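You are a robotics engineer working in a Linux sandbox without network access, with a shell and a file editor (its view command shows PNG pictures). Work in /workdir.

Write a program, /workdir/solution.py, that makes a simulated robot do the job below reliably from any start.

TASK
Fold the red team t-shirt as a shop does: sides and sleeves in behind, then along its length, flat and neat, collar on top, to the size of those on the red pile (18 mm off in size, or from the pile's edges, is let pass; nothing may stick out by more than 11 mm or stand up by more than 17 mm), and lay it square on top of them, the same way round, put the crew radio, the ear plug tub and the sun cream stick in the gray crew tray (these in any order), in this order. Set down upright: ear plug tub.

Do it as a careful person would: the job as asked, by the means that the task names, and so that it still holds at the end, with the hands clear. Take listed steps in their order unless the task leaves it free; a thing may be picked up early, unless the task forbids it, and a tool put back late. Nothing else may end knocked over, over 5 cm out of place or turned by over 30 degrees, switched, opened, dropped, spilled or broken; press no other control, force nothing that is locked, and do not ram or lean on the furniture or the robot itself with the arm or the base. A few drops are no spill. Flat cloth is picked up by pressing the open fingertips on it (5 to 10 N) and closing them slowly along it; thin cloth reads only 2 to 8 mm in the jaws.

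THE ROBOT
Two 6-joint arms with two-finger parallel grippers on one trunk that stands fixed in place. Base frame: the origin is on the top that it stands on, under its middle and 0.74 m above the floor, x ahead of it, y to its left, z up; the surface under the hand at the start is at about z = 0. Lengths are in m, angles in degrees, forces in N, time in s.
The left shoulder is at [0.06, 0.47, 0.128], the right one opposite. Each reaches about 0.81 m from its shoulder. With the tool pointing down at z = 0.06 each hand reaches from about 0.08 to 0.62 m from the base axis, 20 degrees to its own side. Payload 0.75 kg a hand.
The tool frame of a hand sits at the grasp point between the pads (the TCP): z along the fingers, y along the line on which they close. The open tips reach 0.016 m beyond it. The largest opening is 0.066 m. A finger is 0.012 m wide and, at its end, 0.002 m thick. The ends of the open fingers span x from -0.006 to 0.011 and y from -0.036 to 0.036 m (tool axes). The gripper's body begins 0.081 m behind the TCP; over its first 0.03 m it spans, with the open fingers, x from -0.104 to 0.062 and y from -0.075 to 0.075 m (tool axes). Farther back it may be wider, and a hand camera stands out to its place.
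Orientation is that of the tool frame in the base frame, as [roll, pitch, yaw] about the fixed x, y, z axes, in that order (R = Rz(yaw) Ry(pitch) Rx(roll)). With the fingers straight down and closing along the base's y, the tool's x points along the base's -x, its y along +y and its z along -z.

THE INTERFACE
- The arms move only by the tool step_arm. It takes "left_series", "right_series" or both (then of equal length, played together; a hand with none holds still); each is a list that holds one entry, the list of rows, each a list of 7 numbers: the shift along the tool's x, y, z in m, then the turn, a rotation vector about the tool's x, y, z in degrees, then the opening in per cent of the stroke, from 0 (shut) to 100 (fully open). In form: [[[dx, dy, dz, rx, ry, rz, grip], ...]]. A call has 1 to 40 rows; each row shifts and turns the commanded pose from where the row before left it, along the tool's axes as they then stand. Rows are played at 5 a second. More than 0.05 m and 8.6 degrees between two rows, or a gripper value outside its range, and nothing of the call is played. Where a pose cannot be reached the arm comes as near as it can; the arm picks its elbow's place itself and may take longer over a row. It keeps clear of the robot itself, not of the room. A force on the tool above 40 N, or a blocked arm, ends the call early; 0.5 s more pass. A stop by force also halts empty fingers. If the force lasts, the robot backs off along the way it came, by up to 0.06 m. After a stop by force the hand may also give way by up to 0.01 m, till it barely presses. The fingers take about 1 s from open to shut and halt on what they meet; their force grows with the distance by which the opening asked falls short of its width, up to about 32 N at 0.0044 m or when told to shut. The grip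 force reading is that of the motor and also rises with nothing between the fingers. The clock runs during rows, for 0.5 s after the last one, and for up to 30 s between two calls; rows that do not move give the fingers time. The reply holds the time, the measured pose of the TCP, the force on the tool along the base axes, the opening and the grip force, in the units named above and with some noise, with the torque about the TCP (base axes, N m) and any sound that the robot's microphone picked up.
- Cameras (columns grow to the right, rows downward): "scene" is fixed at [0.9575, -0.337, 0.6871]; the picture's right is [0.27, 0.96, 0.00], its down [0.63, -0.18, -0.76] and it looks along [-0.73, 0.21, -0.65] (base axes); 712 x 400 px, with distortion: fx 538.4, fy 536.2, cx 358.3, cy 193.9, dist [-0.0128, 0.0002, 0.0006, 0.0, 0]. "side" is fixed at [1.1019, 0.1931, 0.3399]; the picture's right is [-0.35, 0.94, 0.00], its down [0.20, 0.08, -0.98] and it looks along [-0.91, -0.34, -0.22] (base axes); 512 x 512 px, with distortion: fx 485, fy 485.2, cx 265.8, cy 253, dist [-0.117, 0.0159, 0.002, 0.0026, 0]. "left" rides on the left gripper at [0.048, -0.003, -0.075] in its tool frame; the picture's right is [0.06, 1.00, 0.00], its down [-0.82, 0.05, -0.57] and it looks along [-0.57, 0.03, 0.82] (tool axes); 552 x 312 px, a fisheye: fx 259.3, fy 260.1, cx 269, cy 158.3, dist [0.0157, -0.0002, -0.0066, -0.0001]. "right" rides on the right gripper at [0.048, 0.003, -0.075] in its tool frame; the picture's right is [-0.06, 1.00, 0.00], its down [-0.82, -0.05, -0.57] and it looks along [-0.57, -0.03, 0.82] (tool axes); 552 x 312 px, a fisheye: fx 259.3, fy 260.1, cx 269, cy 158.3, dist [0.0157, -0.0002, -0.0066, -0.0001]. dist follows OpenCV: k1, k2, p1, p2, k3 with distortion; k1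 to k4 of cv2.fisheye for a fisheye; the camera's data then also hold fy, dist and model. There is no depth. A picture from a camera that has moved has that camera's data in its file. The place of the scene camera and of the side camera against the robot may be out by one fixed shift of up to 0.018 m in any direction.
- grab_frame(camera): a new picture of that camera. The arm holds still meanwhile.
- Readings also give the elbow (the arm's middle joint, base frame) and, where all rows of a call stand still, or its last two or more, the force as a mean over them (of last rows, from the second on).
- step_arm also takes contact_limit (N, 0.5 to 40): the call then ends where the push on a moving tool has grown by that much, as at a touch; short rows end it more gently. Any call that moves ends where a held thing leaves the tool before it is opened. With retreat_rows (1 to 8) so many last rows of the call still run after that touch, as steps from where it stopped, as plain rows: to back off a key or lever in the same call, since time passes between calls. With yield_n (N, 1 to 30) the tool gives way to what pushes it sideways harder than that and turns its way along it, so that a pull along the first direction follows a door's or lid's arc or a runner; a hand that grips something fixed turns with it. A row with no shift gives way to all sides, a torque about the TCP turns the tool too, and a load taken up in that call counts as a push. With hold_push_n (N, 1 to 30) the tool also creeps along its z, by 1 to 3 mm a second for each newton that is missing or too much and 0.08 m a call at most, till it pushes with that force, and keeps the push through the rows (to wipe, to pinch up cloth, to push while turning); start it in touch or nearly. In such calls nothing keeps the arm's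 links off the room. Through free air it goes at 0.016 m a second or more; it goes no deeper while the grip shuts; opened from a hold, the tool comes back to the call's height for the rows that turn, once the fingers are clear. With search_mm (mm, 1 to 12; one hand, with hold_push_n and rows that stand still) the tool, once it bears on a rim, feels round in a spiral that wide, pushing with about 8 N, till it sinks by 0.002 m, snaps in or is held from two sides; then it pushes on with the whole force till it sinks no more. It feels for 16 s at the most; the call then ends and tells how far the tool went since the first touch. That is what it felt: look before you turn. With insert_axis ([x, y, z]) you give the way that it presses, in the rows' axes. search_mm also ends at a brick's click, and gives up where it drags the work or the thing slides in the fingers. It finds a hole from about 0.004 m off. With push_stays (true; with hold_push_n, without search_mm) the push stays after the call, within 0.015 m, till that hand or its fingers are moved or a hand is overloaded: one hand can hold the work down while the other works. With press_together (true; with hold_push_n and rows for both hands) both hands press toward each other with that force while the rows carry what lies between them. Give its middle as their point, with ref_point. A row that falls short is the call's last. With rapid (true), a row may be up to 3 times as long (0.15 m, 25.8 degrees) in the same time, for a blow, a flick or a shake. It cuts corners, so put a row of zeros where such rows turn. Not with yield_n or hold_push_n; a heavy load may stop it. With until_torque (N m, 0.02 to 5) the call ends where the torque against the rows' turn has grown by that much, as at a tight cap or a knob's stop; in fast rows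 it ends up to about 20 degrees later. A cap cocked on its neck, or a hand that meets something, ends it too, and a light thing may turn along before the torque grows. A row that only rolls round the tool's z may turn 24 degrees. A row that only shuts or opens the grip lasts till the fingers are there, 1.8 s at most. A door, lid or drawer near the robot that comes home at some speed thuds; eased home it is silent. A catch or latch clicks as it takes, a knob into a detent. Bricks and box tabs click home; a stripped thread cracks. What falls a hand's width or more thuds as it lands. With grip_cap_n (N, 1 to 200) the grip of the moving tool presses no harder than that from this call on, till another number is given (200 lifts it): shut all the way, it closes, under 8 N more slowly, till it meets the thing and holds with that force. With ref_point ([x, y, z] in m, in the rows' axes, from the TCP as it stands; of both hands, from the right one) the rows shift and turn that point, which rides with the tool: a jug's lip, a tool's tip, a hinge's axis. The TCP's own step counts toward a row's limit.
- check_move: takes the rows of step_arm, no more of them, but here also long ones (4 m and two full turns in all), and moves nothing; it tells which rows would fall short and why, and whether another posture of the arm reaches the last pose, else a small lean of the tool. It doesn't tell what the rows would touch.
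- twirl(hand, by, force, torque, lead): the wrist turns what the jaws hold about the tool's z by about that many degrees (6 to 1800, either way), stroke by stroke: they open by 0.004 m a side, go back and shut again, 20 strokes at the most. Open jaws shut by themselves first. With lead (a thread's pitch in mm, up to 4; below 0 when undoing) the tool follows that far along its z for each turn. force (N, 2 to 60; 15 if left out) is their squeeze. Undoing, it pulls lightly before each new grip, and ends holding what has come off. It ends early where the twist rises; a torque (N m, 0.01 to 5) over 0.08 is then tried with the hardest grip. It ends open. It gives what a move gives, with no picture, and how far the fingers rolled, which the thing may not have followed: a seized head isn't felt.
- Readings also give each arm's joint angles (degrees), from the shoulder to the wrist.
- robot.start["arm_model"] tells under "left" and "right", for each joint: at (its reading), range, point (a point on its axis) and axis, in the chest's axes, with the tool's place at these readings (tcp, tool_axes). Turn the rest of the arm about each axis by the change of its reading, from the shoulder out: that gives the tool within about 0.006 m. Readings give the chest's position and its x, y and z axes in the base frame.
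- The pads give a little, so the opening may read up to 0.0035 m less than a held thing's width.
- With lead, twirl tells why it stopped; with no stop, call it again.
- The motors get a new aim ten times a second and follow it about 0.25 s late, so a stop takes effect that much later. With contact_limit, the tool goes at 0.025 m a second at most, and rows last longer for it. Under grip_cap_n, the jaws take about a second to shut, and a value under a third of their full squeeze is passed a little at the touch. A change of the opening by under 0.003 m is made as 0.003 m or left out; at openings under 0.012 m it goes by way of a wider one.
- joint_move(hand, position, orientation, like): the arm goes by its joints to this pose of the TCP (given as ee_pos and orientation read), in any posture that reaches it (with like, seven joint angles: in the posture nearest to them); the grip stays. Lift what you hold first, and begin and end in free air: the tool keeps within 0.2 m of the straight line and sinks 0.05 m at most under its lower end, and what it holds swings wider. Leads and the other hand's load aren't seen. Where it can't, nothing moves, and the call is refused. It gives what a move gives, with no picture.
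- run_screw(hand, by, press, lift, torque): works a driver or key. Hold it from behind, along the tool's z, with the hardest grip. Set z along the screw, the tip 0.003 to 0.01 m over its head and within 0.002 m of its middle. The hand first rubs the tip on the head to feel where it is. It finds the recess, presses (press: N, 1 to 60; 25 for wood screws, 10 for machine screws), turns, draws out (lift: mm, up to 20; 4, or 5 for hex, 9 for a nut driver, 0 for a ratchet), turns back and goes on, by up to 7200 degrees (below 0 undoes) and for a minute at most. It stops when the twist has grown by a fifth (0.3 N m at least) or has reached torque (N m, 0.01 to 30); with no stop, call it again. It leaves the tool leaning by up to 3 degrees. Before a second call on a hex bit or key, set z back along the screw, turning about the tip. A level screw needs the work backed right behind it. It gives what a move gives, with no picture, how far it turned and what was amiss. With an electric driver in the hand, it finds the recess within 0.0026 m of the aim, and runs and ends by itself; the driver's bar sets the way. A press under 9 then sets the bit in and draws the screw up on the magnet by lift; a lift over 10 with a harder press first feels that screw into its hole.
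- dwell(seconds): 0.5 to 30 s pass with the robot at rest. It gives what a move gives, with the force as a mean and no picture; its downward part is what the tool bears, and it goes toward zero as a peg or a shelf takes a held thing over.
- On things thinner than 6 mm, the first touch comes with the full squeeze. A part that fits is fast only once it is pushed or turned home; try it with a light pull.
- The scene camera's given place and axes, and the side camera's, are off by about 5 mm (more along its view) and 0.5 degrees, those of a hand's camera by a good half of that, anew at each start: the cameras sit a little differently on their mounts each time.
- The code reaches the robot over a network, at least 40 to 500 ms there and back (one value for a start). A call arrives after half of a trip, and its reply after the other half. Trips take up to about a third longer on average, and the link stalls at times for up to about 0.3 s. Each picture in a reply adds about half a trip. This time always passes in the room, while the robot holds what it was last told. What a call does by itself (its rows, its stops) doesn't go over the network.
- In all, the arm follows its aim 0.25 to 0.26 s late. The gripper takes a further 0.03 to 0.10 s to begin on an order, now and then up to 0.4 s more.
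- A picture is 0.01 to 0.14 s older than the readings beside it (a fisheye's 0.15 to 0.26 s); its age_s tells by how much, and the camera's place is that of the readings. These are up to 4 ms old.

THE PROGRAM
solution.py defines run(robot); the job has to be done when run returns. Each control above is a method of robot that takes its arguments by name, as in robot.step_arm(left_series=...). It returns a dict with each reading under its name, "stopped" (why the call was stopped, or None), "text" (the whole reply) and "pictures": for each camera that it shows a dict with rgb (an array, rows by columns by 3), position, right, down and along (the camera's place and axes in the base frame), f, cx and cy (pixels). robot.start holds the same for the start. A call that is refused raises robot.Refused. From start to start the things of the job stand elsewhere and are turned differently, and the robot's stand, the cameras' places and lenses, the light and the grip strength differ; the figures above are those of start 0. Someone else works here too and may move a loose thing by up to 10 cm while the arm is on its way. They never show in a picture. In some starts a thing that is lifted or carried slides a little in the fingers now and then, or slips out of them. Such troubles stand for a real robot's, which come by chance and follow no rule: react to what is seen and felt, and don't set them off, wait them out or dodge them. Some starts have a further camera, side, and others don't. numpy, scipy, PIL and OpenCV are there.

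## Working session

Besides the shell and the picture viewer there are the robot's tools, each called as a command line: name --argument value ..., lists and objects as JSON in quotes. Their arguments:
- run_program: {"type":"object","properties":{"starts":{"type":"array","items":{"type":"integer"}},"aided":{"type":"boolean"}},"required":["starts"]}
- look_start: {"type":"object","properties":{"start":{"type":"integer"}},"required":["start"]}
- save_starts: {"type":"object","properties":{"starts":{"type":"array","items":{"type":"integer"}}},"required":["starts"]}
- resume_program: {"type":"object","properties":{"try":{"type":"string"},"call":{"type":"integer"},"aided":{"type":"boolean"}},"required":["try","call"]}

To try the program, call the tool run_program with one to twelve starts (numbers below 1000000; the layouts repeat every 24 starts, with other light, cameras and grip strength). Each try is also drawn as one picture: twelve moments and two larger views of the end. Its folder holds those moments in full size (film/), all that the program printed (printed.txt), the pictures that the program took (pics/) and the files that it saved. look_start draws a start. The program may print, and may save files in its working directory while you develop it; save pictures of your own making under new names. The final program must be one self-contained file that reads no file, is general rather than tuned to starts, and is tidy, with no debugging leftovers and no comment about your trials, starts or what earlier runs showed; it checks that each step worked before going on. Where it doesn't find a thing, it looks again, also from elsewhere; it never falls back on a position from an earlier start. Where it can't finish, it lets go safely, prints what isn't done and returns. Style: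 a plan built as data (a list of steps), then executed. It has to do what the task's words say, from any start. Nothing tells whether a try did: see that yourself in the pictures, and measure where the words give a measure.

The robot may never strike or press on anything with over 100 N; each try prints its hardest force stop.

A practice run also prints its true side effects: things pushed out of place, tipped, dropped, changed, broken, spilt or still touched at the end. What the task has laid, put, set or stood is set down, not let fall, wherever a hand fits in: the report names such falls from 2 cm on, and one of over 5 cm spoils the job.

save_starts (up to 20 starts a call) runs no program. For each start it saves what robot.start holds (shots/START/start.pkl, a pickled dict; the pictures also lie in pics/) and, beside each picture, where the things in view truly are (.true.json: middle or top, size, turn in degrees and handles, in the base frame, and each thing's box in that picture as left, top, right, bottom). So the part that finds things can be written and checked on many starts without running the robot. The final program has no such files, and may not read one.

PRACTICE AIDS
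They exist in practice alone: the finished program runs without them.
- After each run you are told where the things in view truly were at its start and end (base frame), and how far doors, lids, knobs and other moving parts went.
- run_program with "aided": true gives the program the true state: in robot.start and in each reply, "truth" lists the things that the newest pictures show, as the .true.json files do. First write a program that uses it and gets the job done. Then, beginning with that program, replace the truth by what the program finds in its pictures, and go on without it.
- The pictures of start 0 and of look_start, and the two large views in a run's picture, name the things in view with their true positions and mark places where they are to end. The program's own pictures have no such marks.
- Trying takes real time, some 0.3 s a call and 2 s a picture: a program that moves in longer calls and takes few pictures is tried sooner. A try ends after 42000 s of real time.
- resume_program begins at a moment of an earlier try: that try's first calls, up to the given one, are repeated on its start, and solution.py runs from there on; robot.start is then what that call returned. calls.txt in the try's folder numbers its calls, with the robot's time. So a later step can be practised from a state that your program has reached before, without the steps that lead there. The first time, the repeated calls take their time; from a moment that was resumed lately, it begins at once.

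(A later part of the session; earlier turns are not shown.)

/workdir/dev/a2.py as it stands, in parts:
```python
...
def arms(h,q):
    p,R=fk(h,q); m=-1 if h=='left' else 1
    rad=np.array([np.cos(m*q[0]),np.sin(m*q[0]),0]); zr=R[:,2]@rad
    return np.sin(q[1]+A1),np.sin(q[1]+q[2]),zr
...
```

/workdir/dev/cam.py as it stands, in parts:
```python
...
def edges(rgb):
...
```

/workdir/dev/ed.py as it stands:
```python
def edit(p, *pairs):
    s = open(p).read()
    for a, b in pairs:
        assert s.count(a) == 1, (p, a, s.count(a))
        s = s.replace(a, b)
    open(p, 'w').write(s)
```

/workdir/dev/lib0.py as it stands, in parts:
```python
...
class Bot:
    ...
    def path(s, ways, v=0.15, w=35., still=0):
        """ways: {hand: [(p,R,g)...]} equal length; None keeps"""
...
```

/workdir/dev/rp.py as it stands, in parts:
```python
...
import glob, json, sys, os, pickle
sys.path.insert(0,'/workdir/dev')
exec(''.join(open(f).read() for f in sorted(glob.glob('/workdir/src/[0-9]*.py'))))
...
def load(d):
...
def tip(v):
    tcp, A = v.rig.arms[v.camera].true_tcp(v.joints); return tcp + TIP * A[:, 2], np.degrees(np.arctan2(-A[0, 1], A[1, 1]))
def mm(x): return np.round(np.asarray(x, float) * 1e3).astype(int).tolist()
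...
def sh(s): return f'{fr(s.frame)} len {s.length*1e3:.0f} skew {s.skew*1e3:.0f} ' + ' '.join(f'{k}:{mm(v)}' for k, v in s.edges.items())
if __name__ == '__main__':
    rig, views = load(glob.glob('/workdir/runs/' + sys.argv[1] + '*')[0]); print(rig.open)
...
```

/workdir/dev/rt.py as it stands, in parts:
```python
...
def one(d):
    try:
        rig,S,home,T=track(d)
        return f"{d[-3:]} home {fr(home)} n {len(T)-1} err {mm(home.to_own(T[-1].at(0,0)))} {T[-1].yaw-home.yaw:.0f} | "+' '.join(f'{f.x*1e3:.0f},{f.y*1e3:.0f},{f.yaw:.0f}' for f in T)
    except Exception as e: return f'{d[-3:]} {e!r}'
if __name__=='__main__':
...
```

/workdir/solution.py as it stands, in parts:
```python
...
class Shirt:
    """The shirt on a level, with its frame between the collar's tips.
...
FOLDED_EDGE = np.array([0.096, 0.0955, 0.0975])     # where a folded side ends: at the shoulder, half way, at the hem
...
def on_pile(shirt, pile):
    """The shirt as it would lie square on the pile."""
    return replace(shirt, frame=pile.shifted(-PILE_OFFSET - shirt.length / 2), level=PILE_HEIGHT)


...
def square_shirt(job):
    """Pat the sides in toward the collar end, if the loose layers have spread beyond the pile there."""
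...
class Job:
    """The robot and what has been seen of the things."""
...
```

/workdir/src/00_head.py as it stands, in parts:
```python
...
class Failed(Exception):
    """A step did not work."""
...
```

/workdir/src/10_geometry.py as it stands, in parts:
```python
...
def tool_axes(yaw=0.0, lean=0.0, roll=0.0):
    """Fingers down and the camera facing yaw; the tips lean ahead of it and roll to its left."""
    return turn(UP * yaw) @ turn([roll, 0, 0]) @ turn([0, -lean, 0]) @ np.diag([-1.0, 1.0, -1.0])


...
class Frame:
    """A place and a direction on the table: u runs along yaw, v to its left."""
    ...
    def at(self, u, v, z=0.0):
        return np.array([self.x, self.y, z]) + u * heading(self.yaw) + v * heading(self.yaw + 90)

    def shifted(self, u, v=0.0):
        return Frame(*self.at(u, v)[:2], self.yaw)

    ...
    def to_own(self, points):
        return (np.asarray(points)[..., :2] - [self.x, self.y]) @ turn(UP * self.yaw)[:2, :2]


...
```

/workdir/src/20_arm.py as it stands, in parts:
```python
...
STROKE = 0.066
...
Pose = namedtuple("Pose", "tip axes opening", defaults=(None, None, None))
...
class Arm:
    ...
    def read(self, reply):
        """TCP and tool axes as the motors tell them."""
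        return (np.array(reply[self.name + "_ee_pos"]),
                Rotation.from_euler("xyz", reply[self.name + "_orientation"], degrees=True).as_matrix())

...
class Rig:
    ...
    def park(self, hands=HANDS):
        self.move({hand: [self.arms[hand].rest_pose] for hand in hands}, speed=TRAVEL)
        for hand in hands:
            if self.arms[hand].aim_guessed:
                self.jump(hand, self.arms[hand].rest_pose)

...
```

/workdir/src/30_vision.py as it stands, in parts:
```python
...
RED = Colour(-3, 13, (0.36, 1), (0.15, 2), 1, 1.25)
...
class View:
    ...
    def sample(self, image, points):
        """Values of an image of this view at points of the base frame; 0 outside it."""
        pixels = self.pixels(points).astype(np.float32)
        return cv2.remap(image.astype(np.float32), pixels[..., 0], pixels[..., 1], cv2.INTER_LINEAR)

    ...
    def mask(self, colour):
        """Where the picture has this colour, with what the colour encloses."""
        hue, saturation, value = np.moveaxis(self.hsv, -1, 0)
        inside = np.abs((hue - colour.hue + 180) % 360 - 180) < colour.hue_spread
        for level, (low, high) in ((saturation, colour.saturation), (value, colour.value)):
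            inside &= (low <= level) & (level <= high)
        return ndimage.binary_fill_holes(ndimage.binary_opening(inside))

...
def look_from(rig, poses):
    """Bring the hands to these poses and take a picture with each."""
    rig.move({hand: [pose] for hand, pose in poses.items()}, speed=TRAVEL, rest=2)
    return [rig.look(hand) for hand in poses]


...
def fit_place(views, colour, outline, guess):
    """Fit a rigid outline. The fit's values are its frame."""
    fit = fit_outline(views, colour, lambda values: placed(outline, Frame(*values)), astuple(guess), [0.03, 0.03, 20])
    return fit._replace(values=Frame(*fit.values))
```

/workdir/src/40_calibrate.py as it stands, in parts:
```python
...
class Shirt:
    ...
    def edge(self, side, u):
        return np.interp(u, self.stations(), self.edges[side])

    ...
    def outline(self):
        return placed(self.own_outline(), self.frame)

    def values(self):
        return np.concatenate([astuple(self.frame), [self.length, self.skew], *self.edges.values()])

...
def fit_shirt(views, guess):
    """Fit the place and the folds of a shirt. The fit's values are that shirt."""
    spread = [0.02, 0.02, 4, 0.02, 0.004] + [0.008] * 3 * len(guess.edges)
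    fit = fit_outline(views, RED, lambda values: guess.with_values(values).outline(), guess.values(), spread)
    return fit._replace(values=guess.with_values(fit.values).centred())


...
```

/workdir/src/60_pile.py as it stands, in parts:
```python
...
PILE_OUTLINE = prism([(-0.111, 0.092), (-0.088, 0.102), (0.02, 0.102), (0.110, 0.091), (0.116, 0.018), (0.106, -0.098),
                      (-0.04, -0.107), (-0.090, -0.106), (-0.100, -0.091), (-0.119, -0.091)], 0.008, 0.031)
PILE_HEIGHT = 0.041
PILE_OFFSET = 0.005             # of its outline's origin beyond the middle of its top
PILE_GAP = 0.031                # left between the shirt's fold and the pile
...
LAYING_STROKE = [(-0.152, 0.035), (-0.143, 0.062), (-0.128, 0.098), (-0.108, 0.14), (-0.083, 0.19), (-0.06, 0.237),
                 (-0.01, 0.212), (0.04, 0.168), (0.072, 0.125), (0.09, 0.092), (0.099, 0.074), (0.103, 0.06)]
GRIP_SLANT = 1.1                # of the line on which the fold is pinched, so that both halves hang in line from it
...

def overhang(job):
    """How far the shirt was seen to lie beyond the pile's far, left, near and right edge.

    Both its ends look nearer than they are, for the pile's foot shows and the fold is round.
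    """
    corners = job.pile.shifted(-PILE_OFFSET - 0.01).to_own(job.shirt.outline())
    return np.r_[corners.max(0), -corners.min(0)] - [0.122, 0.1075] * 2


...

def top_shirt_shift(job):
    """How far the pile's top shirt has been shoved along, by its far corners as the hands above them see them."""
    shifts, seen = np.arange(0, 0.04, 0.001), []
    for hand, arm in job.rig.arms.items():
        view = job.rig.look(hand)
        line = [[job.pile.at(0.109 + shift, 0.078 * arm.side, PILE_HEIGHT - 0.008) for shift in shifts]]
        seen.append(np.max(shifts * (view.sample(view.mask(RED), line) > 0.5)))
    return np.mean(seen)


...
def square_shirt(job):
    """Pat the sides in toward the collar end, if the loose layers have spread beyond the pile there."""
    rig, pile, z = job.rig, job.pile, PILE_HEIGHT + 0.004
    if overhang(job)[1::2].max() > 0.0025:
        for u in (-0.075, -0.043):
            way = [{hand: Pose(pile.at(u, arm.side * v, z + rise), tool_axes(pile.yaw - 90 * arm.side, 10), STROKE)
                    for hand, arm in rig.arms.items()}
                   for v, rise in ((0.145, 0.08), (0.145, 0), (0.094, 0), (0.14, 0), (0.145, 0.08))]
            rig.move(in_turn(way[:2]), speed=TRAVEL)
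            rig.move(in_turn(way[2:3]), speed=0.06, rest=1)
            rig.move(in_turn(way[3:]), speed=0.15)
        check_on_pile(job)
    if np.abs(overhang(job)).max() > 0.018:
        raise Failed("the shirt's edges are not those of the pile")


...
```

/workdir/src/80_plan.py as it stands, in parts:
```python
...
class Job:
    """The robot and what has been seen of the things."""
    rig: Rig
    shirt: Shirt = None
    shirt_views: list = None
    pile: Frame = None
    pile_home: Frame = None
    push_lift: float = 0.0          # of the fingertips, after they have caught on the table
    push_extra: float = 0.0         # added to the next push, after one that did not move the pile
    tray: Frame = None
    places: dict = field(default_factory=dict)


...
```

```bash
cd /workdir; python3 - <<'E'
import sys; sys.path.insert(0,'dev')
from ed import edit
s=open('src/60_pile.py').read(); i=s.index('def overhang(job):'); j=s.index('def top_shirt_shift(job):')
s=s[:i]+'''def cloth_aside(view, pile, side):
    """How far from the pile's axis there is cloth on one side. The far end, which is never the wider one, is left out."""
    asides = np.arange(0.06, 0.2, 0.001)
    grid = [[pile.at(u, side * v, PILE_HEIGHT + 0.017) for v in asides] for u in np.arange(-0.16, 0.03, 0.005)]
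    return np.max(asides * (view.sample(view.mask(RED), grid) > 0.5))


def check_on_pile(job):
    """Look down on both sides of the shirt, and note how far it lies beyond the pile's left, right, far and near edge.

    From these places both ends look nearer than they are, for the pile's foot shows and the fold is round.
    """
    rig, pile = job.rig, job.pile
    views = look_from(rig, {hand: Pose(pile.at(-0.15, 0.11 * arm.side, 0.2), tool_axes(pile.yaw), STROKE)
                            for hand, arm in rig.arms.items()})
    rig.park()
    fit = fit_shirt(views, job.shirt)
    along = pile.shifted(-PILE_OFFSET - 0.01).to_own(fit.values.outline())[:, 0]
    asides = [cloth_aside(view, pile, arm.side) for view, arm in zip(views, rig.arms.values())]
    job.shirt, job.overhang = fit.values, np.r_[asides, along.max(), -along.min()] - np.repeat(PILE_SIZE, 2) / 2
    if fit.seen < 0.5 or np.abs(job.overhang).max() > 0.035:
        raise Failed("the shirt does not lie on the pile")


'''+s[j:]
open('src/60_pile.py','w').write(s)
edit('src/60_pile.py',
('    if overhang(job)[1::2].max() > 0.0025:','    if job.overhang[:2].max() > 0.002:'),
('    if np.abs(overhang(job)).max() > 0.018:','    if np.abs(job.overhang).max() > 0.018:'),
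('PILE_HEIGHT = 0.041\n','PILE_SIZE, PILE_HEIGHT = (0.215, 0.244), 0.041\n'),
('(0.09, 0.092), (0.099, 0.074), (0.103, 0.06)]','(0.089, 0.092), (0.097, 0.074), (0.101, 0.06)]'))
edit('src/80_plan.py',('''    push_lift: float''','''    overhang: np.ndarray = None     # of the shirt beyond the pile's left, right, far and near edge
    push_lift: float'''))
edit('src/60_pile.py',("and note how far it lies beyond the pile's left, right, far and near edge.","and note how far it lies beyond the pile's edges."))
E
cat > dev/ca.py <<'E'
import sys; sys.path.insert(0,'/workdir/dev')
from rp import *
from multiprocessing import Pool
import time
def one(d):
  try:
    rig,views=load(d)
    pairs=[(a,b) for a,b in zip(views,views[1:]) if a.camera=='left' and b.camera=='right' and b.n==a.n+1 and abs(tip(a)[1]-tip(b)[1])<8 and abs(tip(a)[0][2]-.2)<.012 and a.n>100]
    a,b=pairs[0]; yaw=(tip(a)[1]+tip(b)[1])/2; g=Frame(*((tip(a)[0]+tip(b)[0])/2)[:2],yaw).shifted(.15)
    pv=[v for v in views if v.n<a.n and v.camera=='left' and tip(v)[0][2]>.235][-1]
    p=fit_place([pv],RED,PILE_OUTLINE,g).values; t=time.process_time()
    r=[mm([cloth_aside(v,p,s) for v,s in zip(pr,(1,-1))]) for pr in pairs]
    return f'{d[-3:]} {r}'.replace(', ',',')+(f' {time.process_time()-t:.2f}s' if d.endswith('48') else '')
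  except Exception as e: return f'{d[-3:]} {e!r}'
if __name__=='__main__':
    ds=[d for a in sys.argv[1:] for d in sorted(glob.glob(f'/workdir/runs/{a}_*'))]
    R=Pool(4).map(one,ds)
    for i in range(0,len(R),4): print(' | '.join(R[i:i+4]))
E
export OMP_NUM_THREADS=1; time python3 dev/ca.py 143 144 145 146 147 149 150 155
```

```text
564 [[119,107],[120,107]] | 565 [[119,104],[116,105]] | 566 [[105,111],[105,114]] | 567 [[108,105],[108,105]]
568 [[109,104],[109,104]] | 569 [[107,105],[107,105]] | 570 [[105,105],[105,105]] | 571 [[109,113],[110,112]]
572 [[119,104],[119,105]] | 573 [[107,107],[105,108]] | 574 [[112,107],[112,108]] | 575 [[109,103],[110,104]]
576 [[114,106],[115,106]] | 577 [[119,105],[126,105]] | 578 [[105,105],[105,108]] | 579 [[106,110],[106,111]]
580 [[108,104],[109,106]] | 581 [[116,104],[116,105]] | 582 [[111,105],[113,105]] | 583 [[114,103],[114,103]]
584 [[104,114],[104,113]] | 585 [[104,121],[104,121]] | 586 [[109,109],[109,110]] | 587 [[109,103],[109,103]]
588 [[116,105],[117,105]] | 589 [[107,106],[107,106]] | 590 [[111,111],[111,111]] | 591 [[103,109],[103,110]]
592 [[109,105],[107,105]] | 593 [[104,110],[104,110]] | 594 [[105,109],[105,110]] | 595 [[106,106],[105,106]]
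596 [[114,105],[116,105]] | 597 [[104,110],[104,110]] | 598 [[105,113],[106,114]] | 599 [[106,105],[107,104]]
600 [[105,104],[105,105]] | 601 [[105,103],[105,104]] | 602 [[104,114],[105,114]] | 603 [[107,105],[108,105]]
604 [[108,106],[109,106]] | 605 [[113,104],[114,104]] | 606 [[115,105],[116,105]] | 607 [[110,119],[110,120]]
608 [[111,106],[105,106]] | 609 [[108,104],[114,104]] | 610 [[108,104],[108,104]] | 611 [[106,104],[105,113]]
612 [[124,105],[124,106]] | 613 [[105,108],[105,105]] | 614 [[116,105],[116,105]] | 615 [[104,116],[104,119]]
616 [[118,105],[118,105]] | 617 [[112,105],[112,105]] | 618 [[113,106],[114,106]] | 619 [[107,107],[107,107]]
620 [[104,104]] | 621 [[114,105],[114,105]] | 622 [[115,104],[116,105]] | 623 [[124,108],[124,108]]
624 [[104,106],[104,106]] | 625 [[105,106],[105,106]] | 626 [[104,107],[104,110]] | 627 [[104,112],[104,112]]
628 [[117,102],[117,102]] | 629 [[104,105],[104,105]] | 630 [[117,116],[118,115]] | 631 [[108,108],[109,108]]
632 [[104,112]] | 633 [[115,105],[117,105]] | 634 [[117,106],[117,106]] | 635 [[104,115],[105,115]]
636 [[112,107],[112,106]] | 637 [[119,106],[119,106]] | 638 [[109,106],[109,108]] | 639 [[121,107],[120,107]]
640 [[114,106],[114,105]] | 641 [[105,118],[105,118]] | 642 [[105,108],[105,108]] | 643 [[105,112],[105,114]]
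644 [[105,119],[105,119]] | 645 [[123,109],[123,109]] | 646 [[112,108],[110,113]] | 647 [[104,105],[105,105]]
648 [[109,105],[109,106],[102,108]] 0.31s | 649 [[106,105],[106,105]] | 650 [[104,108],[104,109]] | 651 [[104,109],[111,111]]
652 [[112,109],[112,109]] | 653 [[104,108],[104,108]] | 654 [[113,104],[117,107]] | 655 [[107,113],[106,113],[105,112]]
656 [[125,105],[124,105],[110,105]] | 657 [[199,105],[199,105]] | 658 [[106,105],[107,106]] | 659 [[115,107],[114,108]]
real	1m50.751s
user	3m26.991s
sys	0m8.695s
```

```bash
cd /workdir; cat src/[0-9]*.py > solution.py; python3 -m py_compile solution.py; cp solution.py dev/final_156.py; cp -r src src_old23; diff dev/final_155.py solution.py; cat > /tmp/t.py <<'E'
import sys; sys.path.insert(0,'/workdir/dev')
import rp; from rp import *
for s in (654,657,649):
    rig,views=load(f'/workdir/runs/155_start{s}')
    pairs=[(a,b) for a,b in zip(views,views[1:]) if a.camera=='left' and b.camera=='right' and b.n==a.n+1 and abs(tip(a)[1]-tip(b)[1])<8 and abs(tip(a)[0][2]-.2)<.012 and a.n>100]
    a,b=pairs[0]; p=Frame(*((tip(a)[0]+tip(b)[0])/2)[:2],(tip(a)[1]+tip(b)[1])/2).shifted(.15)
    rp.look_from=lambda r,x: list(pairs[-1]); rig.park=lambda *a:None; n=[]; rig.move=lambda *a,**k:n.append(k)
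    job=Job(rig); job.pile=p; job.shirt=on_pile(Shirt(p,.244,{1:FOLDED_EDGE,-1:FOLDED_EDGE}),p)
    try: check_on_pile(job); square_shirt(job); print(s,mm(job.overhang),len(n))
    except Failed as e: print(s,e,mm(job.overhang))
E
python3 /tmp/t.py
```

```text
878c878
< PILE_HEIGHT = 0.041
---
> PILE_SIZE, PILE_HEIGHT = (0.215, 0.244), 0.041
1049c1049
<                  (-0.01, 0.212), (0.04, 0.168), (0.072, 0.125), (0.09, 0.092), (0.099, 0.074), (0.103, 0.06)]
---
>                  (-0.01, 0.212), (0.04, 0.168), (0.072, 0.125), (0.089, 0.092), (0.097, 0.074), (0.101, 0.06)]
1054,1060c1054,1058
< def overhang(job):
<     """How far the shirt was seen to lie beyond the pile's far, left, near and right edge.
< 
<     Both its ends look nearer than they are, for the pile's foot shows and the fold is round.
<     """
<     corners = job.pile.shifted(-PILE_OFFSET - 0.01).to_own(job.shirt.outline())
<     return np.r_[corners.max(0), -corners.min(0)] - [0.122, 0.1075] * 2
---
> def cloth_aside(view, pile, side):
>     """How far from the pile's axis there is cloth on one side. The far end, which is never the wider one, is left out."""
>     asides = np.arange(0.06, 0.2, 0.001)
>     grid = [[pile.at(u, side * v, PILE_HEIGHT + 0.017) for v in asides] for u in np.arange(-0.16, 0.03, 0.005)]
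>     return np.max(asides * (view.sample(view.mask(RED), grid) > 0.5))
1064,1067c1062,1069
<     """Look down on both sides of the shirt, which has to cover the pile."""
<     views = look_from(job.rig, {hand: Pose(job.pile.at(-0.15, 0.11 * arm.side, 0.2), tool_axes(job.pile.yaw), STROKE)
<                                 for hand, arm in job.rig.arms.items()})
<     job.rig.park()
---
>     """Look down on both sides of the shirt, and note how far it lies beyond the pile's edges.
> 
>     From these places both ends look nearer than they are, for the pile's foot shows and the fold is round.
>     """
>     rig, pile = job.rig, job.pile
>     views = look_from(rig, {hand: Pose(pile.at(-0.15, 0.11 * arm.side, 0.2), tool_axes(pile.yaw), STROKE)
>                             for hand, arm in rig.arms.items()})
>     rig.park()
1069,1070c1071,1074
<     job.shirt = fit.values
<     if fit.seen < 0.5 or np.abs(overhang(job)).max() > 0.035:
---
>     along = pile.shifted(-PILE_OFFSET - 0.01).to_own(fit.values.outline())[:, 0]
>     asides = [cloth_aside(view, pile, arm.side) for view, arm in zip(views, rig.arms.values())]
>     job.shirt, job.overhang = fit.values, np.r_[asides, along.max(), -along.min()] - np.repeat(PILE_SIZE, 2) / 2
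>     if fit.seen < 0.5 or np.abs(job.overhang).max() > 0.035:
1120c1124
<     if overhang(job)[1::2].max() > 0.0025:
---
>     if job.overhang[:2].max() > 0.002:
1129c1133
<     if np.abs(overhang(job)).max() > 0.018:
---
>     if np.abs(job.overhang).max() > 0.018:
1520a1525
>     overhang: np.ndarray = None     # of the shirt beyond the pile's left, right, far and near edge
654 [10, 0, 5, 3] 6
657 the shirt does not lie on the pile [92, -3, -20, 7]
649 [-1, -2, 9, 0] 0
```

run_program --starts '[660,661,662,663,664,665,666,667,668,669,670,671]'

```text
start 660: the program ran to its end; ended at 461 s after 257 calls; force stops 0; side effects: none; picture: runs/156_start660/film.png
truly, at the start (base frame, m): red team t-shirt middle [0.321, 0.05, 0.002], its own corners (two of the hem, then the upper outer ends) [[0.581, -0.132, 0.002], [0.581, 0.232, 0.003], [0.194, 0.324, 0.003], [0.194, -0.224, 0.003]], the middle of its top edge [0.097, 0.05, 0.002], 100% lying open; crew radio middle [0.506, -0.24, 0.015], turned 97.0 degrees; gray crew tray top [0.335, -0.35, 0.004], turned 90.0 degrees; ear plug tub middle [0.471, -0.339, 0.023], turned 81.0 degrees; sun cream stick middle [0.522, -0.433, 0.035], turned 108.0 degrees; folded team t-shirt middle [0.402, 0.454, 0.031], turned 88.0 degrees; folded team t-shirt middle [0.404, 0.453, 0.01], turned 85.0 degrees; gray crew tray middle [0.335, -0.35, 0.015], turned 90.0 degrees
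truly, at the end (base frame, m): red team t-shirt middle [0.409, 0.457, 0.052], its own corners (two of the hem, then the upper outer ends) [[0.289, 0.425, 0.053], [0.287, 0.478, 0.052], [0.365, 0.398, 0.055], [0.37, 0.514, 0.051]], the middle of its top edge [0.29, 0.457, 0.052], 27% lying open; crew radio middle [0.321, -0.32, 0.019], turned 90.0 degrees; gray crew tray top [0.335, -0.35, 0.004], turned 90.0 degrees; ear plug tub middle [0.377, -0.395, 0.027], turned 122.0 degrees; sun cream stick middle [0.291, -0.4, 0.039], turned 119.0 degrees; folded team t-shirt middle [0.401, 0.457, 0.031], turned 91.0 degrees; gray crew tray middle [0.335, -0.35, 0.015], turned 90.0 degrees; folded team t-shirt middle [0.399, 0.457, 0.01], turned 90.0 degrees

start 661: the program ran to its end; ended at 513 s after 246 calls; force stops 0; side effects: none; picture: runs/156_start661/film.png
truly, at the start (base frame, m): red team t-shirt middle [0.371, 0.05, 0.002], its own corners (two of the hem, then the upper outer ends) [[0.631, -0.132, 0.002], [0.631, 0.232, 0.003], [0.244, 0.324, 0.003], [0.244, -0.224, 0.003]], the middle of its top edge [0.147, 0.05, 0.002], 100% lying open; crew radio middle [0.547, -0.202, 0.015], turned 97.0 degrees; gray crew tray top [0.385, -0.35, 0.004], turned 90.0 degrees; ear plug tub middle [0.565, -0.281, 0.023], turned 67.0 degrees; sun cream stick middle [0.557, -0.417, 0.035], turned 105.0 degrees; gray crew tray middle [0.385, -0.35, 0.015], turned 90.0 degrees
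truly, at the end (base frame, m): red team t-shirt middle [0.489, 0.431, 0.052], its own corners (two of the hem, then the upper outer ends) [[0.359, 0.391, 0.051], [0.374, 0.462, 0.052], [0.439, 0.377, 0.056], [0.432, 0.415, 0.047]], the middle of its top edge [0.376, 0.447, 0.05], 27% lying open; crew radio middle [0.368, -0.317, 0.019], turned 90.0 degrees; gray crew tray top [0.385, -0.35, 0.004], turned 90.0 degrees; ear plug tub middle [0.422, -0.392, 0.027], turned 8.0 degrees; sun cream stick middle [0.337, -0.396, 0.039], turned 115.0 degrees; gray crew tray middle [0.385, -0.35, 0.015], turned 90.0 degrees; folded team t-shirt middle [0.482, 0.426, 0.031], turned 87.0 degrees; folded team t-shirt middle [0.487, 0.43, 0.01], turned 87.0 degrees

start 662: the program ran to its end; ended at 486 s after 276 calls; force stops 0; side effects: none; picture: runs/156_start662/film.png
truly, at the start (base frame, m): red team t-shirt middle [0.321, 0.0, 0.002], its own corners (two of the hem, then the upper outer ends) [[0.581, -0.182, 0.002], [0.581, 0.182, 0.003], [0.194, 0.274, 0.003], [0.194, -0.274, 0.003]], the middle of its top edge [0.097, 0.0, 0.002], 100% lying open; crew radio middle [0.389, -0.239, 0.015], turned 91.0 degrees; gray crew tray top [0.335, -0.4, 0.004], turned 90.0 degrees; ear plug tub middle [0.55, -0.398, 0.023], turned 118.0 degrees; sun cream stick middle [0.525, -0.329, 0.035], turned 122.0 degrees; folded team t-shirt middle [0.361, 0.419, 0.031], turned 107.0 degrees; folded team t-shirt middle [0.363, 0.41, 0.01], turned 105.0 degrees; gray crew tray middle [0.335, -0.4, 0.015], turned 90.0 degrees
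truly, at the end (base frame, m): red team t-shirt middle [0.37, 0.435, 0.052], its own corners (two of the hem, then the upper outer ends) [[0.265, 0.353, 0.05], [0.26, 0.4, 0.057], [0.345, 0.362, 0.055], [0.317, 0.484, 0.051]], the middle of its top edge [0.257, 0.415, 0.058], 27% lying open; crew radio middle [0.318, -0.369, 0.019], turned 91.0 degrees; gray crew tray top [0.335, -0.4, 0.004], turned 90.0 degrees; ear plug tub middle [0.378, -0.447, 0.027], turned 156.0 degrees; sun cream stick middle [0.29, -0.449, 0.039], turned 163.0 degrees; folded team t-shirt middle [0.365, 0.424, 0.031], turned 111.0 degrees; folded team t-shirt middle [0.355, 0.418, 0.01], turned 110.0 degrees; gray crew tray middle [0.335, -0.4, 0.015], turned 90.0 degrees

start 663: the program ran to its end; ended at 485 s after 249 calls; force stops 0; side effects: none; picture: runs/156_start663/film.png
truly, at the start (base frame, m): red team t-shirt middle [0.371, 0.05, 0.002], its own corners (two of the hem, then the upper outer ends) [[0.631, -0.132, 0.002], [0.631, 0.232, 0.003], [0.244, 0.324, 0.003], [0.244, -0.224, 0.003]], the middle of its top edge [0.147, 0.05, 0.002], 100% lying open; crew radio middle [0.566, -0.198, 0.015], turned 71.0 degrees; gray crew tray top [0.385, -0.35, 0.004], turned 90.0 degrees; ear plug tub middle [0.586, -0.372, 0.023], turned 115.0 degrees; sun cream stick middle [0.516, -0.395, 0.035], turned 90.0 degrees; folded team t-shirt middle [0.414, 0.472, 0.031], turned 95.0 degrees; folded team t-shirt middle [0.414, 0.466, 0.01], turned 92.0 degrees; gray crew tray middle [0.385, -0.35, 0.015], turned 90.0 degrees
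truly, at the end (base frame, m): red team t-shirt middle [0.423, 0.48, 0.053], its own corners (two of the hem, then the upper outer ends) [[0.305, 0.427, 0.051], [0.299, 0.495, 0.051], [0.377, 0.41, 0.055], [0.38, 0.54, 0.051]], the middle of its top edge [0.308, 0.475, 0.05], 26% lying open; crew radio middle [0.367, -0.319, 0.019], turned 89.0 degrees; gray crew tray top [0.385, -0.35, 0.004], turned 90.0 degrees; ear plug tub middle [0.425, -0.393, 0.027], turned 105.0 degrees; sun cream stick middle [0.337, -0.398, 0.039], turned 100.0 degrees; folded team t-shirt middle [0.413, 0.478, 0.031], turned 95.0 degrees; gray crew tray middle [0.385, -0.35, 0.015], turned 90.0 degrees; folded team t-shirt middle [0.408, 0.474, 0.01], turned 95.0 degrees

start 664: the program ran to its end; ended at 489 s after 265 calls; force stops 0; side effects: none; picture: runs/156_start664/film.png
truly, at the start (base frame, m): red team t-shirt middle [0.321, 0.05, 0.002], its own corners (two of the hem, then the upper outer ends) [[0.581, -0.132, 0.002], [0.581, 0.232, 0.003], [0.194, 0.324, 0.003], [0.194, -0.224, 0.003]], the middle of its top edge [0.097, 0.05, 0.002], 100% lying open; crew radio middle [0.372, -0.196, 0.015], turned 69.0 degrees; gray crew tray top [0.335, -0.35, 0.004], turned 90.0 degrees; ear plug tub middle [0.492, -0.316, 0.023], turned 80.0 degrees; sun cream stick middle [0.476, -0.453, 0.035], turned 111.0 degrees; gray crew tray middle [0.335, -0.35, 0.015], turned 90.0 degrees
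truly, at the end (base frame, m): red team t-shirt middle [0.384, 0.489, 0.052], its own corners (two of the hem, then the upper outer ends) [[0.246, 0.473, 0.051], [0.269, 0.522, 0.054], [0.332, 0.447, 0.056], [0.348, 0.553, 0.051]], the middle of its top edge [0.278, 0.518, 0.053], 28% lying open; crew radio middle [0.32, -0.319, 0.019], turned 90.0 degrees; gray crew tray top [0.335, -0.35, 0.004], turned 90.0 degrees; ear plug tub middle [0.375, -0.395, 0.027], turned 70.0 degrees; sun cream stick middle [0.289, -0.4, 0.039], turned 174.0 degrees; folded team t-shirt middle [0.373, 0.49, 0.031], turned 80.0 degrees; gray crew tray middle [0.335, -0.35, 0.015], turned 90.0 degrees; folded team t-shirt middle [0.374, 0.497, 0.01], turned 79.0 degrees

start 665: the program ran to its end; ended at 563 s after 294 calls; force stops 0; side effects: none; picture: runs/156_start665/film.png
truly, at the start (base frame, m): red team t-shirt middle [0.321, 0.05, 0.002], its own corners (two of the hem, then the upper outer ends) [[0.581, -0.132, 0.002], [0.581, 0.232, 0.003], [0.194, 0.324, 0.003], [0.194, -0.224, 0.003]], the middle of its top edge [0.097, 0.05, 0.002], 100% lying open; crew radio middle [0.422, -0.208, 0.015], turned 80.0 degrees; gray crew tray top [0.335, -0.35, 0.004], turned 90.0 degrees; ear plug tub middle [0.53, -0.242, 0.023], turned 66.0 degrees; sun cream stick middle [0.476, -0.404, 0.035], turned 100.0 degrees; gray crew tray middle [0.335, -0.35, 0.015], turned 90.0 degrees
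truly, at the end (base frame, m): red team t-shirt middle [0.354, 0.505, 0.052], its own corners (two of the hem, then the upper outer ends) [[0.25, 0.434, 0.052], [0.234, 0.476, 0.051], [0.332, 0.429, 0.055], [0.299, 0.552, 0.051]], the middle of its top edge [0.247, 0.457, 0.05], 26% lying open; crew radio middle [0.32, -0.322, 0.019], turned 90.0 degrees; gray crew tray top [0.335, -0.35, 0.004], turned 90.0 degrees; ear plug tub middle [0.376, -0.396, 0.027], turned 97.0 degrees; sun cream stick middle [0.289, -0.4, 0.039], turned 111.0 degrees; folded team t-shirt middle [0.345, 0.507, 0.031], turned 111.0 degrees; gray crew tray middle [0.335, -0.35, 0.015], turned 90.0 degrees; folded team t-shirt middle [0.343, 0.505, 0.01], turned 110.0 degrees

start 666: the program ran to its end; ended at 485 s after 255 calls; force stops 0; side effects: none; picture: runs/156_start666/film.png
truly, at the start (base frame, m): red team t-shirt middle [0.321, 0.0, 0.002], its own corners (two of the hem, then the upper outer ends) [[0.581, -0.182, 0.002], [0.581, 0.182, 0.003], [0.194, 0.274, 0.003], [0.194, -0.274, 0.003]], the middle of its top edge [0.097, 0.0, 0.002], 100% lying open; crew radio middle [0.463, -0.238, 0.015], turned 105.0 degrees; gray crew tray top [0.335, -0.4, 0.004], turned 90.0 degrees; ear plug tub middle [0.528, -0.411, 0.023], turned 65.0 degrees; sun cream stick middle [0.464, -0.324, 0.035], turned 81.0 degrees; folded team t-shirt middle [0.405, 0.422, 0.031], turned 77.0 degrees; folded team t-shirt middle [0.407, 0.423, 0.01], turned 74.0 degrees; gray crew tray middle [0.335, -0.4, 0.015], turned 90.0 degrees
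truly, at the end (base frame, m): red team t-shirt middle [0.416, 0.425, 0.052], its own corners (two of the hem, then the upper outer ends) [[0.282, 0.403, 0.051], [0.3, 0.476, 0.052], [0.356, 0.384, 0.055], [0.388, 0.496, 0.051]], the middle of its top edge [0.305, 0.434, 0.048], 27% lying open; crew radio middle [0.32, -0.371, 0.019], turned 89.0 degrees; gray crew tray top [0.335, -0.4, 0.004], turned 90.0 degrees; ear plug tub middle [0.378, -0.446, 0.027], turned 55.0 degrees; sun cream stick middle [0.287, -0.449, 0.039], turned 54.0 degrees; folded team t-shirt middle [0.408, 0.427, 0.031], turned 82.0 degrees; gray crew tray middle [0.335, -0.4, 0.015], turned 90.0 degrees; folded team t-shirt middle [0.407, 0.435, 0.01], turned 80.0 degrees

start 667: the program ran to its end; ended at 475 s after 256 calls; force stops 0; side effects: none; picture: runs/156_start667/film.png
truly, at the start (base frame, m): red team t-shirt middle [0.371, 0.05, 0.002], its own corners (two of the hem, then the upper outer ends) [[0.631, -0.132, 0.002], [0.631, 0.232, 0.003], [0.244, 0.324, 0.003], [0.244, -0.224, 0.003]], the middle of its top edge [0.147, 0.05, 0.002], 100% lying open; crew radio middle [0.562, -0.198, 0.015], turned 100.0 degrees; gray crew tray top [0.385, -0.35, 0.004], turned 90.0 degrees; ear plug tub middle [0.589, -0.319, 0.023], turned 123.0 degrees; sun cream stick middle [0.559, -0.413, 0.035], turned 108.0 degrees; gray crew tray middle [0.385, -0.35, 0.015], turned 90.0 degrees
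truly, at the end (base frame, m): red team t-shirt middle [0.39, 0.483, 0.052], its own corners (two of the hem, then the upper outer ends) [[0.266, 0.427, 0.052], [0.26, 0.501, 0.051], [0.359, 0.409, 0.056], [0.347, 0.54, 0.051]], the middle of its top edge [0.279, 0.461, 0.048], 27% lying open; crew radio middle [0.366, -0.319, 0.019], turned 90.0 degrees; gray crew tray top [0.385, -0.35, 0.004], turned 90.0 degrees; ear plug tub middle [0.424, -0.396, 0.027], turned 113.0 degrees; sun cream stick middle [0.338, -0.398, 0.039], turned 119.0 degrees; folded team t-shirt middle [0.381, 0.482, 0.031], turned 99.0 degrees; folded team t-shirt middle [0.379, 0.477, 0.01], turned 99.0 degrees; gray crew tray middle [0.385, -0.35, 0.015], turned 90.0 degrees

start 668: the program ran to its end; ended at 570 s after 282 calls; force stops 0; side effects: none; picture: runs/156_start668/film.png
truly, at the start (base frame, m): red team t-shirt middle [0.321, 0.1, 0.002], its own corners (two of the hem, then the upper outer ends) [[0.581, -0.082, 0.002], [0.581, 0.282, 0.003], [0.194, 0.374, 0.003], [0.194, -0.174, 0.003]], the middle of its top edge [0.097, 0.1, 0.002], 100% lying open; crew radio middle [0.508, -0.21, 0.015], turned 91.0 degrees; gray crew tray top [0.335, -0.3, 0.004], turned 90.0 degrees; ear plug tub middle [0.491, -0.293, 0.023], turned 87.0 degrees; sun cream stick middle [0.391, -0.425, 0.035], turned 86.0 degrees; folded team t-shirt middle [0.329, 0.533, 0.031], turned 114.0 degrees; folded team t-shirt middle [0.332, 0.529, 0.01], turned 111.0 degrees; gray crew tray middle [0.335, -0.3, 0.015], turned 90.0 degrees
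truly, at the end (base frame, m): red team t-shirt middle [0.332, 0.536, 0.052], its own corners (two of the hem, then the upper outer ends) [[0.232, 0.446, 0.051], [0.215, 0.505, 0.052], [0.311, 0.464, 0.055], [0.276, 0.576, 0.051]], the middle of its top edge [0.229, 0.491, 0.049], 28% lying open; crew radio middle [0.319, -0.268, 0.019], turned 90.0 degrees; gray crew tray top [0.335, -0.3, 0.004], turned 90.0 degrees; ear plug tub middle [0.377, -0.344, 0.027], turned 92.0 degrees; sun cream stick middle [0.286, -0.35, 0.039], turned 26.0 degrees; folded team t-shirt middle [0.325, 0.535, 0.031], turned 115.0 degrees; gray crew tray middle [0.335, -0.3, 0.015], turned 90.0 degrees; folded team t-shirt middle [0.324, 0.535, 0.01], turned 114.0 degrees
ear plug tub: it has been moved; trying again

start 669: the program ran to its end; ended at 494 s after 272 calls; force stops 0; side effects: none; picture: runs/156_start669/film.png
truly, at the start (base frame, m): red team t-shirt middle [0.321, 0.05, 0.002], its own corners (two of the hem, then the upper outer ends) [[0.581, -0.132, 0.002], [0.581, 0.232, 0.003], [0.194, 0.324, 0.003], [0.194, -0.224, 0.003]], the middle of its top edge [0.097, 0.05, 0.002], 100% lying open; crew radio middle [0.514, -0.242, 0.015], turned 125.0 degrees; gray crew tray top [0.335, -0.35, 0.004], turned 90.0 degrees; ear plug tub middle [0.507, -0.368, 0.023], turned 59.0 degrees; sun cream stick middle [0.541, -0.437, 0.035], turned 115.0 degrees; folded team t-shirt middle [0.412, 0.478, 0.031], turned 103.0 degrees; folded team t-shirt middle [0.413, 0.468, 0.01], turned 100.0 degrees; gray crew tray middle [0.335, -0.35, 0.015], turned 90.0 degrees
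truly, at the end (base frame, m): red team t-shirt middle [0.435, 0.491, 0.051], its own corners (two of the hem, then the upper outer ends) [[0.317, 0.427, 0.042], [0.303, 0.482, 0.045], [0.402, 0.43, 0.06], [0.39, 0.523, 0.051]], the middle of its top edge [0.332, 0.464, 0.048], 28% lying open; crew radio middle [0.32, -0.318, 0.019], turned 90.0 degrees; gray crew tray top [0.335, -0.35, 0.004], turned 90.0 degrees; ear plug tub middle [0.377, -0.393, 0.027], turned 49.0 degrees; sun cream stick middle [0.29, -0.396, 0.039], turned 145.0 degrees; gray crew tray middle [0.335, -0.35, 0.015], turned 90.0 degrees; folded team t-shirt middle [0.41, 0.472, 0.01], turned 103.0 degrees; folded team t-shirt middle [0.44, 0.485, 0.031], turned 101.0 degrees
Not done: bring the shirt's edges in line with the pile's (the shirt's edges are not those of the pile)

start 670: the program ran to its end; ended at 460 s after 267 calls; force stops 0; side effects: none; picture: runs/156_start670/film.png
truly, at the start (base frame, m): red team t-shirt middle [0.371, 0.05, 0.002], its own corners (two of the hem, then the upper outer ends) [[0.631, -0.132, 0.002], [0.631, 0.232, 0.003], [0.244, 0.324, 0.003], [0.244, -0.224, 0.003]], the middle of its top edge [0.147, 0.05, 0.002], 100% lying open; crew radio middle [0.521, -0.218, 0.015], turned 91.0 degrees; gray crew tray top [0.385, -0.35, 0.004], turned 90.0 degrees; ear plug tub middle [0.531, -0.315, 0.023], turned 84.0 degrees; sun cream stick middle [0.542, -0.429, 0.035], turned 81.0 degrees; folded team t-shirt middle [0.382, 0.471, 0.031], turned 103.0 degrees; folded team t-shirt middle [0.383, 0.462, 0.01], turned 100.0 degrees; gray crew tray middle [0.385, -0.35, 0.015], turned 90.0 degrees
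truly, at the end (base frame, m): red team t-shirt middle [0.387, 0.482, 0.052], its own corners (two of the hem, then the upper outer ends) [[0.274, 0.405, 0.053], [0.265, 0.478, 0.057], [0.353, 0.416, 0.056], [0.344, 0.527, 0.051]], the middle of its top edge [0.276, 0.467, 0.05], 28% lying open; crew radio middle [0.367, -0.321, 0.019], turned 90.0 degrees; gray crew tray top [0.385, -0.35, 0.004], turned 90.0 degrees; ear plug tub middle [0.425, -0.395, 0.027], turned 105.0 degrees; sun cream stick middle [0.338, -0.401, 0.039], turned 91.0 degrees; folded team t-shirt middle [0.377, 0.478, 0.031], turned 103.0 degrees; folded team t-shirt middle [0.375, 0.472, 0.01], turned 102.0 degrees; gray crew tray middle [0.385, -0.35, 0.015], turned 90.0 degrees

start 671: the program ran to its end; ended at 443 s after 251 calls; force stops 0; side effects: none; picture: runs/156_start671/film.png
truly, at the start (base frame, m): red team t-shirt middle [0.371, 0.1, 0.002], its own corners (two of the hem, then the upper outer ends) [[0.631, -0.082, 0.002], [0.631, 0.282, 0.003], [0.244, 0.374, 0.003], [0.244, -0.174, 0.003]], the middle of its top edge [0.147, 0.1, 0.002], 100% lying open; crew radio middle [0.563, -0.211, 0.015], turned 76.0 degrees; gray crew tray top [0.385, -0.3, 0.004], turned 90.0 degrees; ear plug tub middle [0.532, -0.333, 0.023], turned 113.0 degrees; sun cream stick middle [0.547, -0.407, 0.035], turned 64.0 degrees; gray crew tray middle [0.385, -0.3, 0.015], turned 90.0 degrees
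truly, at the end (base frame, m): red team t-shirt middle [0.435, 0.532, 0.053], its own corners (two of the hem, then the upper outer ends) [[0.319, 0.486, 0.053], [0.323, 0.524, 0.052], [0.403, 0.454, 0.055], [0.381, 0.581, 0.05]], the middle of its top edge [0.319, 0.511, 0.054], 25% lying open; crew radio middle [0.369, -0.269, 0.019], turned 90.0 degrees; gray crew tray top [0.385, -0.3, 0.004], turned 90.0 degrees; ear plug tub middle [0.425, -0.344, 0.027], turned 103.0 degrees; sun cream stick middle [0.339, -0.348, 0.039], turned 32.0 degrees; gray crew tray middle [0.385, -0.3, 0.015], turned 90.0 degrees; folded team t-shirt middle [0.43, 0.522, 0.031], turned 105.0 degrees; folded team t-shirt middle [0.428, 0.517, 0.01], turned 104.0 degrees
```

```bash
cd /workdir; cmp solution.py dev/final_156.py; export OMP_NUM_THREADS=1; python3 dev/fu.py 156; python3 dev/ca.py 156; python3 dev/so.py 156; python3 dev/zn.py 156
```

```text
156/660 lay w210 | L[105,105,99] R[105,103,99] w210 fit u[-134,115] v[-104,103] seen 0.91
156/661 lay w224 | L[109,106,103] R[106,102,95] w215 fit u[-133,111] v[-101,106] seen 0.93
156/662 lay w223 | L[110,108,101] R[110,106,100] w220 fit u[-134,127] v[-109,105] seen 0.84
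156/663 lay w209 | L[104,104,98] R[105,101,94] w209 fit u[-135,116] v[-99,104] seen 0.89
156/664 lay w217 | L[110,107,100] R[107,103,101] w217 fit u[-134,118] v[-107,104] seen 0.92
156/665 lay w218 | L[105,105,98] R[106,105,100] w211 fit u[-135,123] v[-105,104] seen 0.90
156/666 lay w217 | L[107,104,99] R[110,106,98] w217 fit u[-134,127] v[-106,106] seen 0.90
156/667 lay w215 | L[109,105,98] R[107,104,97] w216 fit u[-135,116] v[-103,109] seen 0.95
156/668 lay w214 | L[106,105,98] R[108,107,104] w214 fit u[-134,109] v[-108,104] seen 0.90
156/669 lay w220 | L[106,106,102] R[105,101,102] w211 fit u[-132,134] v[-102,107] seen 0.82
156/670 lay w217 | L[103,103,99] R[107,104,104] w210 fit u[-134,112] v[-106,105] seen 0.92
156/671 lay w220 | L[108,105,96] R[106,102,96] w214 fit u[-135,119] v[-101,108] seen 0.91
660 [[104,104],[104,105]] | 661 [[117,105],[116,105],[107,105]] | 662 [[114,108],[114,108],[110,109]] | 663 [[104,105]]
664 [[109,106],[109,106]] | 665 [[104,112],[104,112],[104,105]] | 666 [[111,104],[106,109]] | 667 [[108,105],[108,106]]
668 [[104,107],[106,108]] | 669 [[114,104],[117,104],[105,104]] | 670 [[111,105],[112,106],[102,107]] | 671 [[115,104],[113,104],[107,105]]
156/660 size 252x213 fill 0.91 beyond median edge: near,far,left,right [11, 1, 7, 5]
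156/661 size 251x209 fill 0.92 beyond median edge: near,far,left,right [8, 4, 5, 5]
156/662 size 249x211 fill 0.90 beyond median edge: near,far,left,right [9, 3, 3, 8]
156/663 size 253x214 fill 0.88 beyond median edge: near,far,left,right [7, 2, 11, 7]
156/664 size 250x216 fill 0.92 beyond median edge: near,far,left,right [6, 3, 7, 5]
156/665 size 250x209 fill 0.89 beyond median edge: near,far,left,right [11, 6, 5, 8]
156/666 size 248x222 fill 0.88 beyond median edge: near,far,left,right [8, 7, 13, 9]
156/667 size 249x215 fill 0.91 beyond median edge: near,far,left,right [7, 2, 7, 7]
156/668 size 247x218 fill 0.90 beyond median edge: near,far,left,right [8, 1, 6, 9]
156/669 size 259x214 fill 0.92 beyond median edge: near,far,left,right [5, 4, 2, 7]
156/670 size 245x212 fill 0.94 beyond median edge: near,far,left,right [2, 2, 4, 4]
156/671 size 253x209 fill 0.89 beyond median edge: near,far,left,right [11, 3, 10, 7]
```

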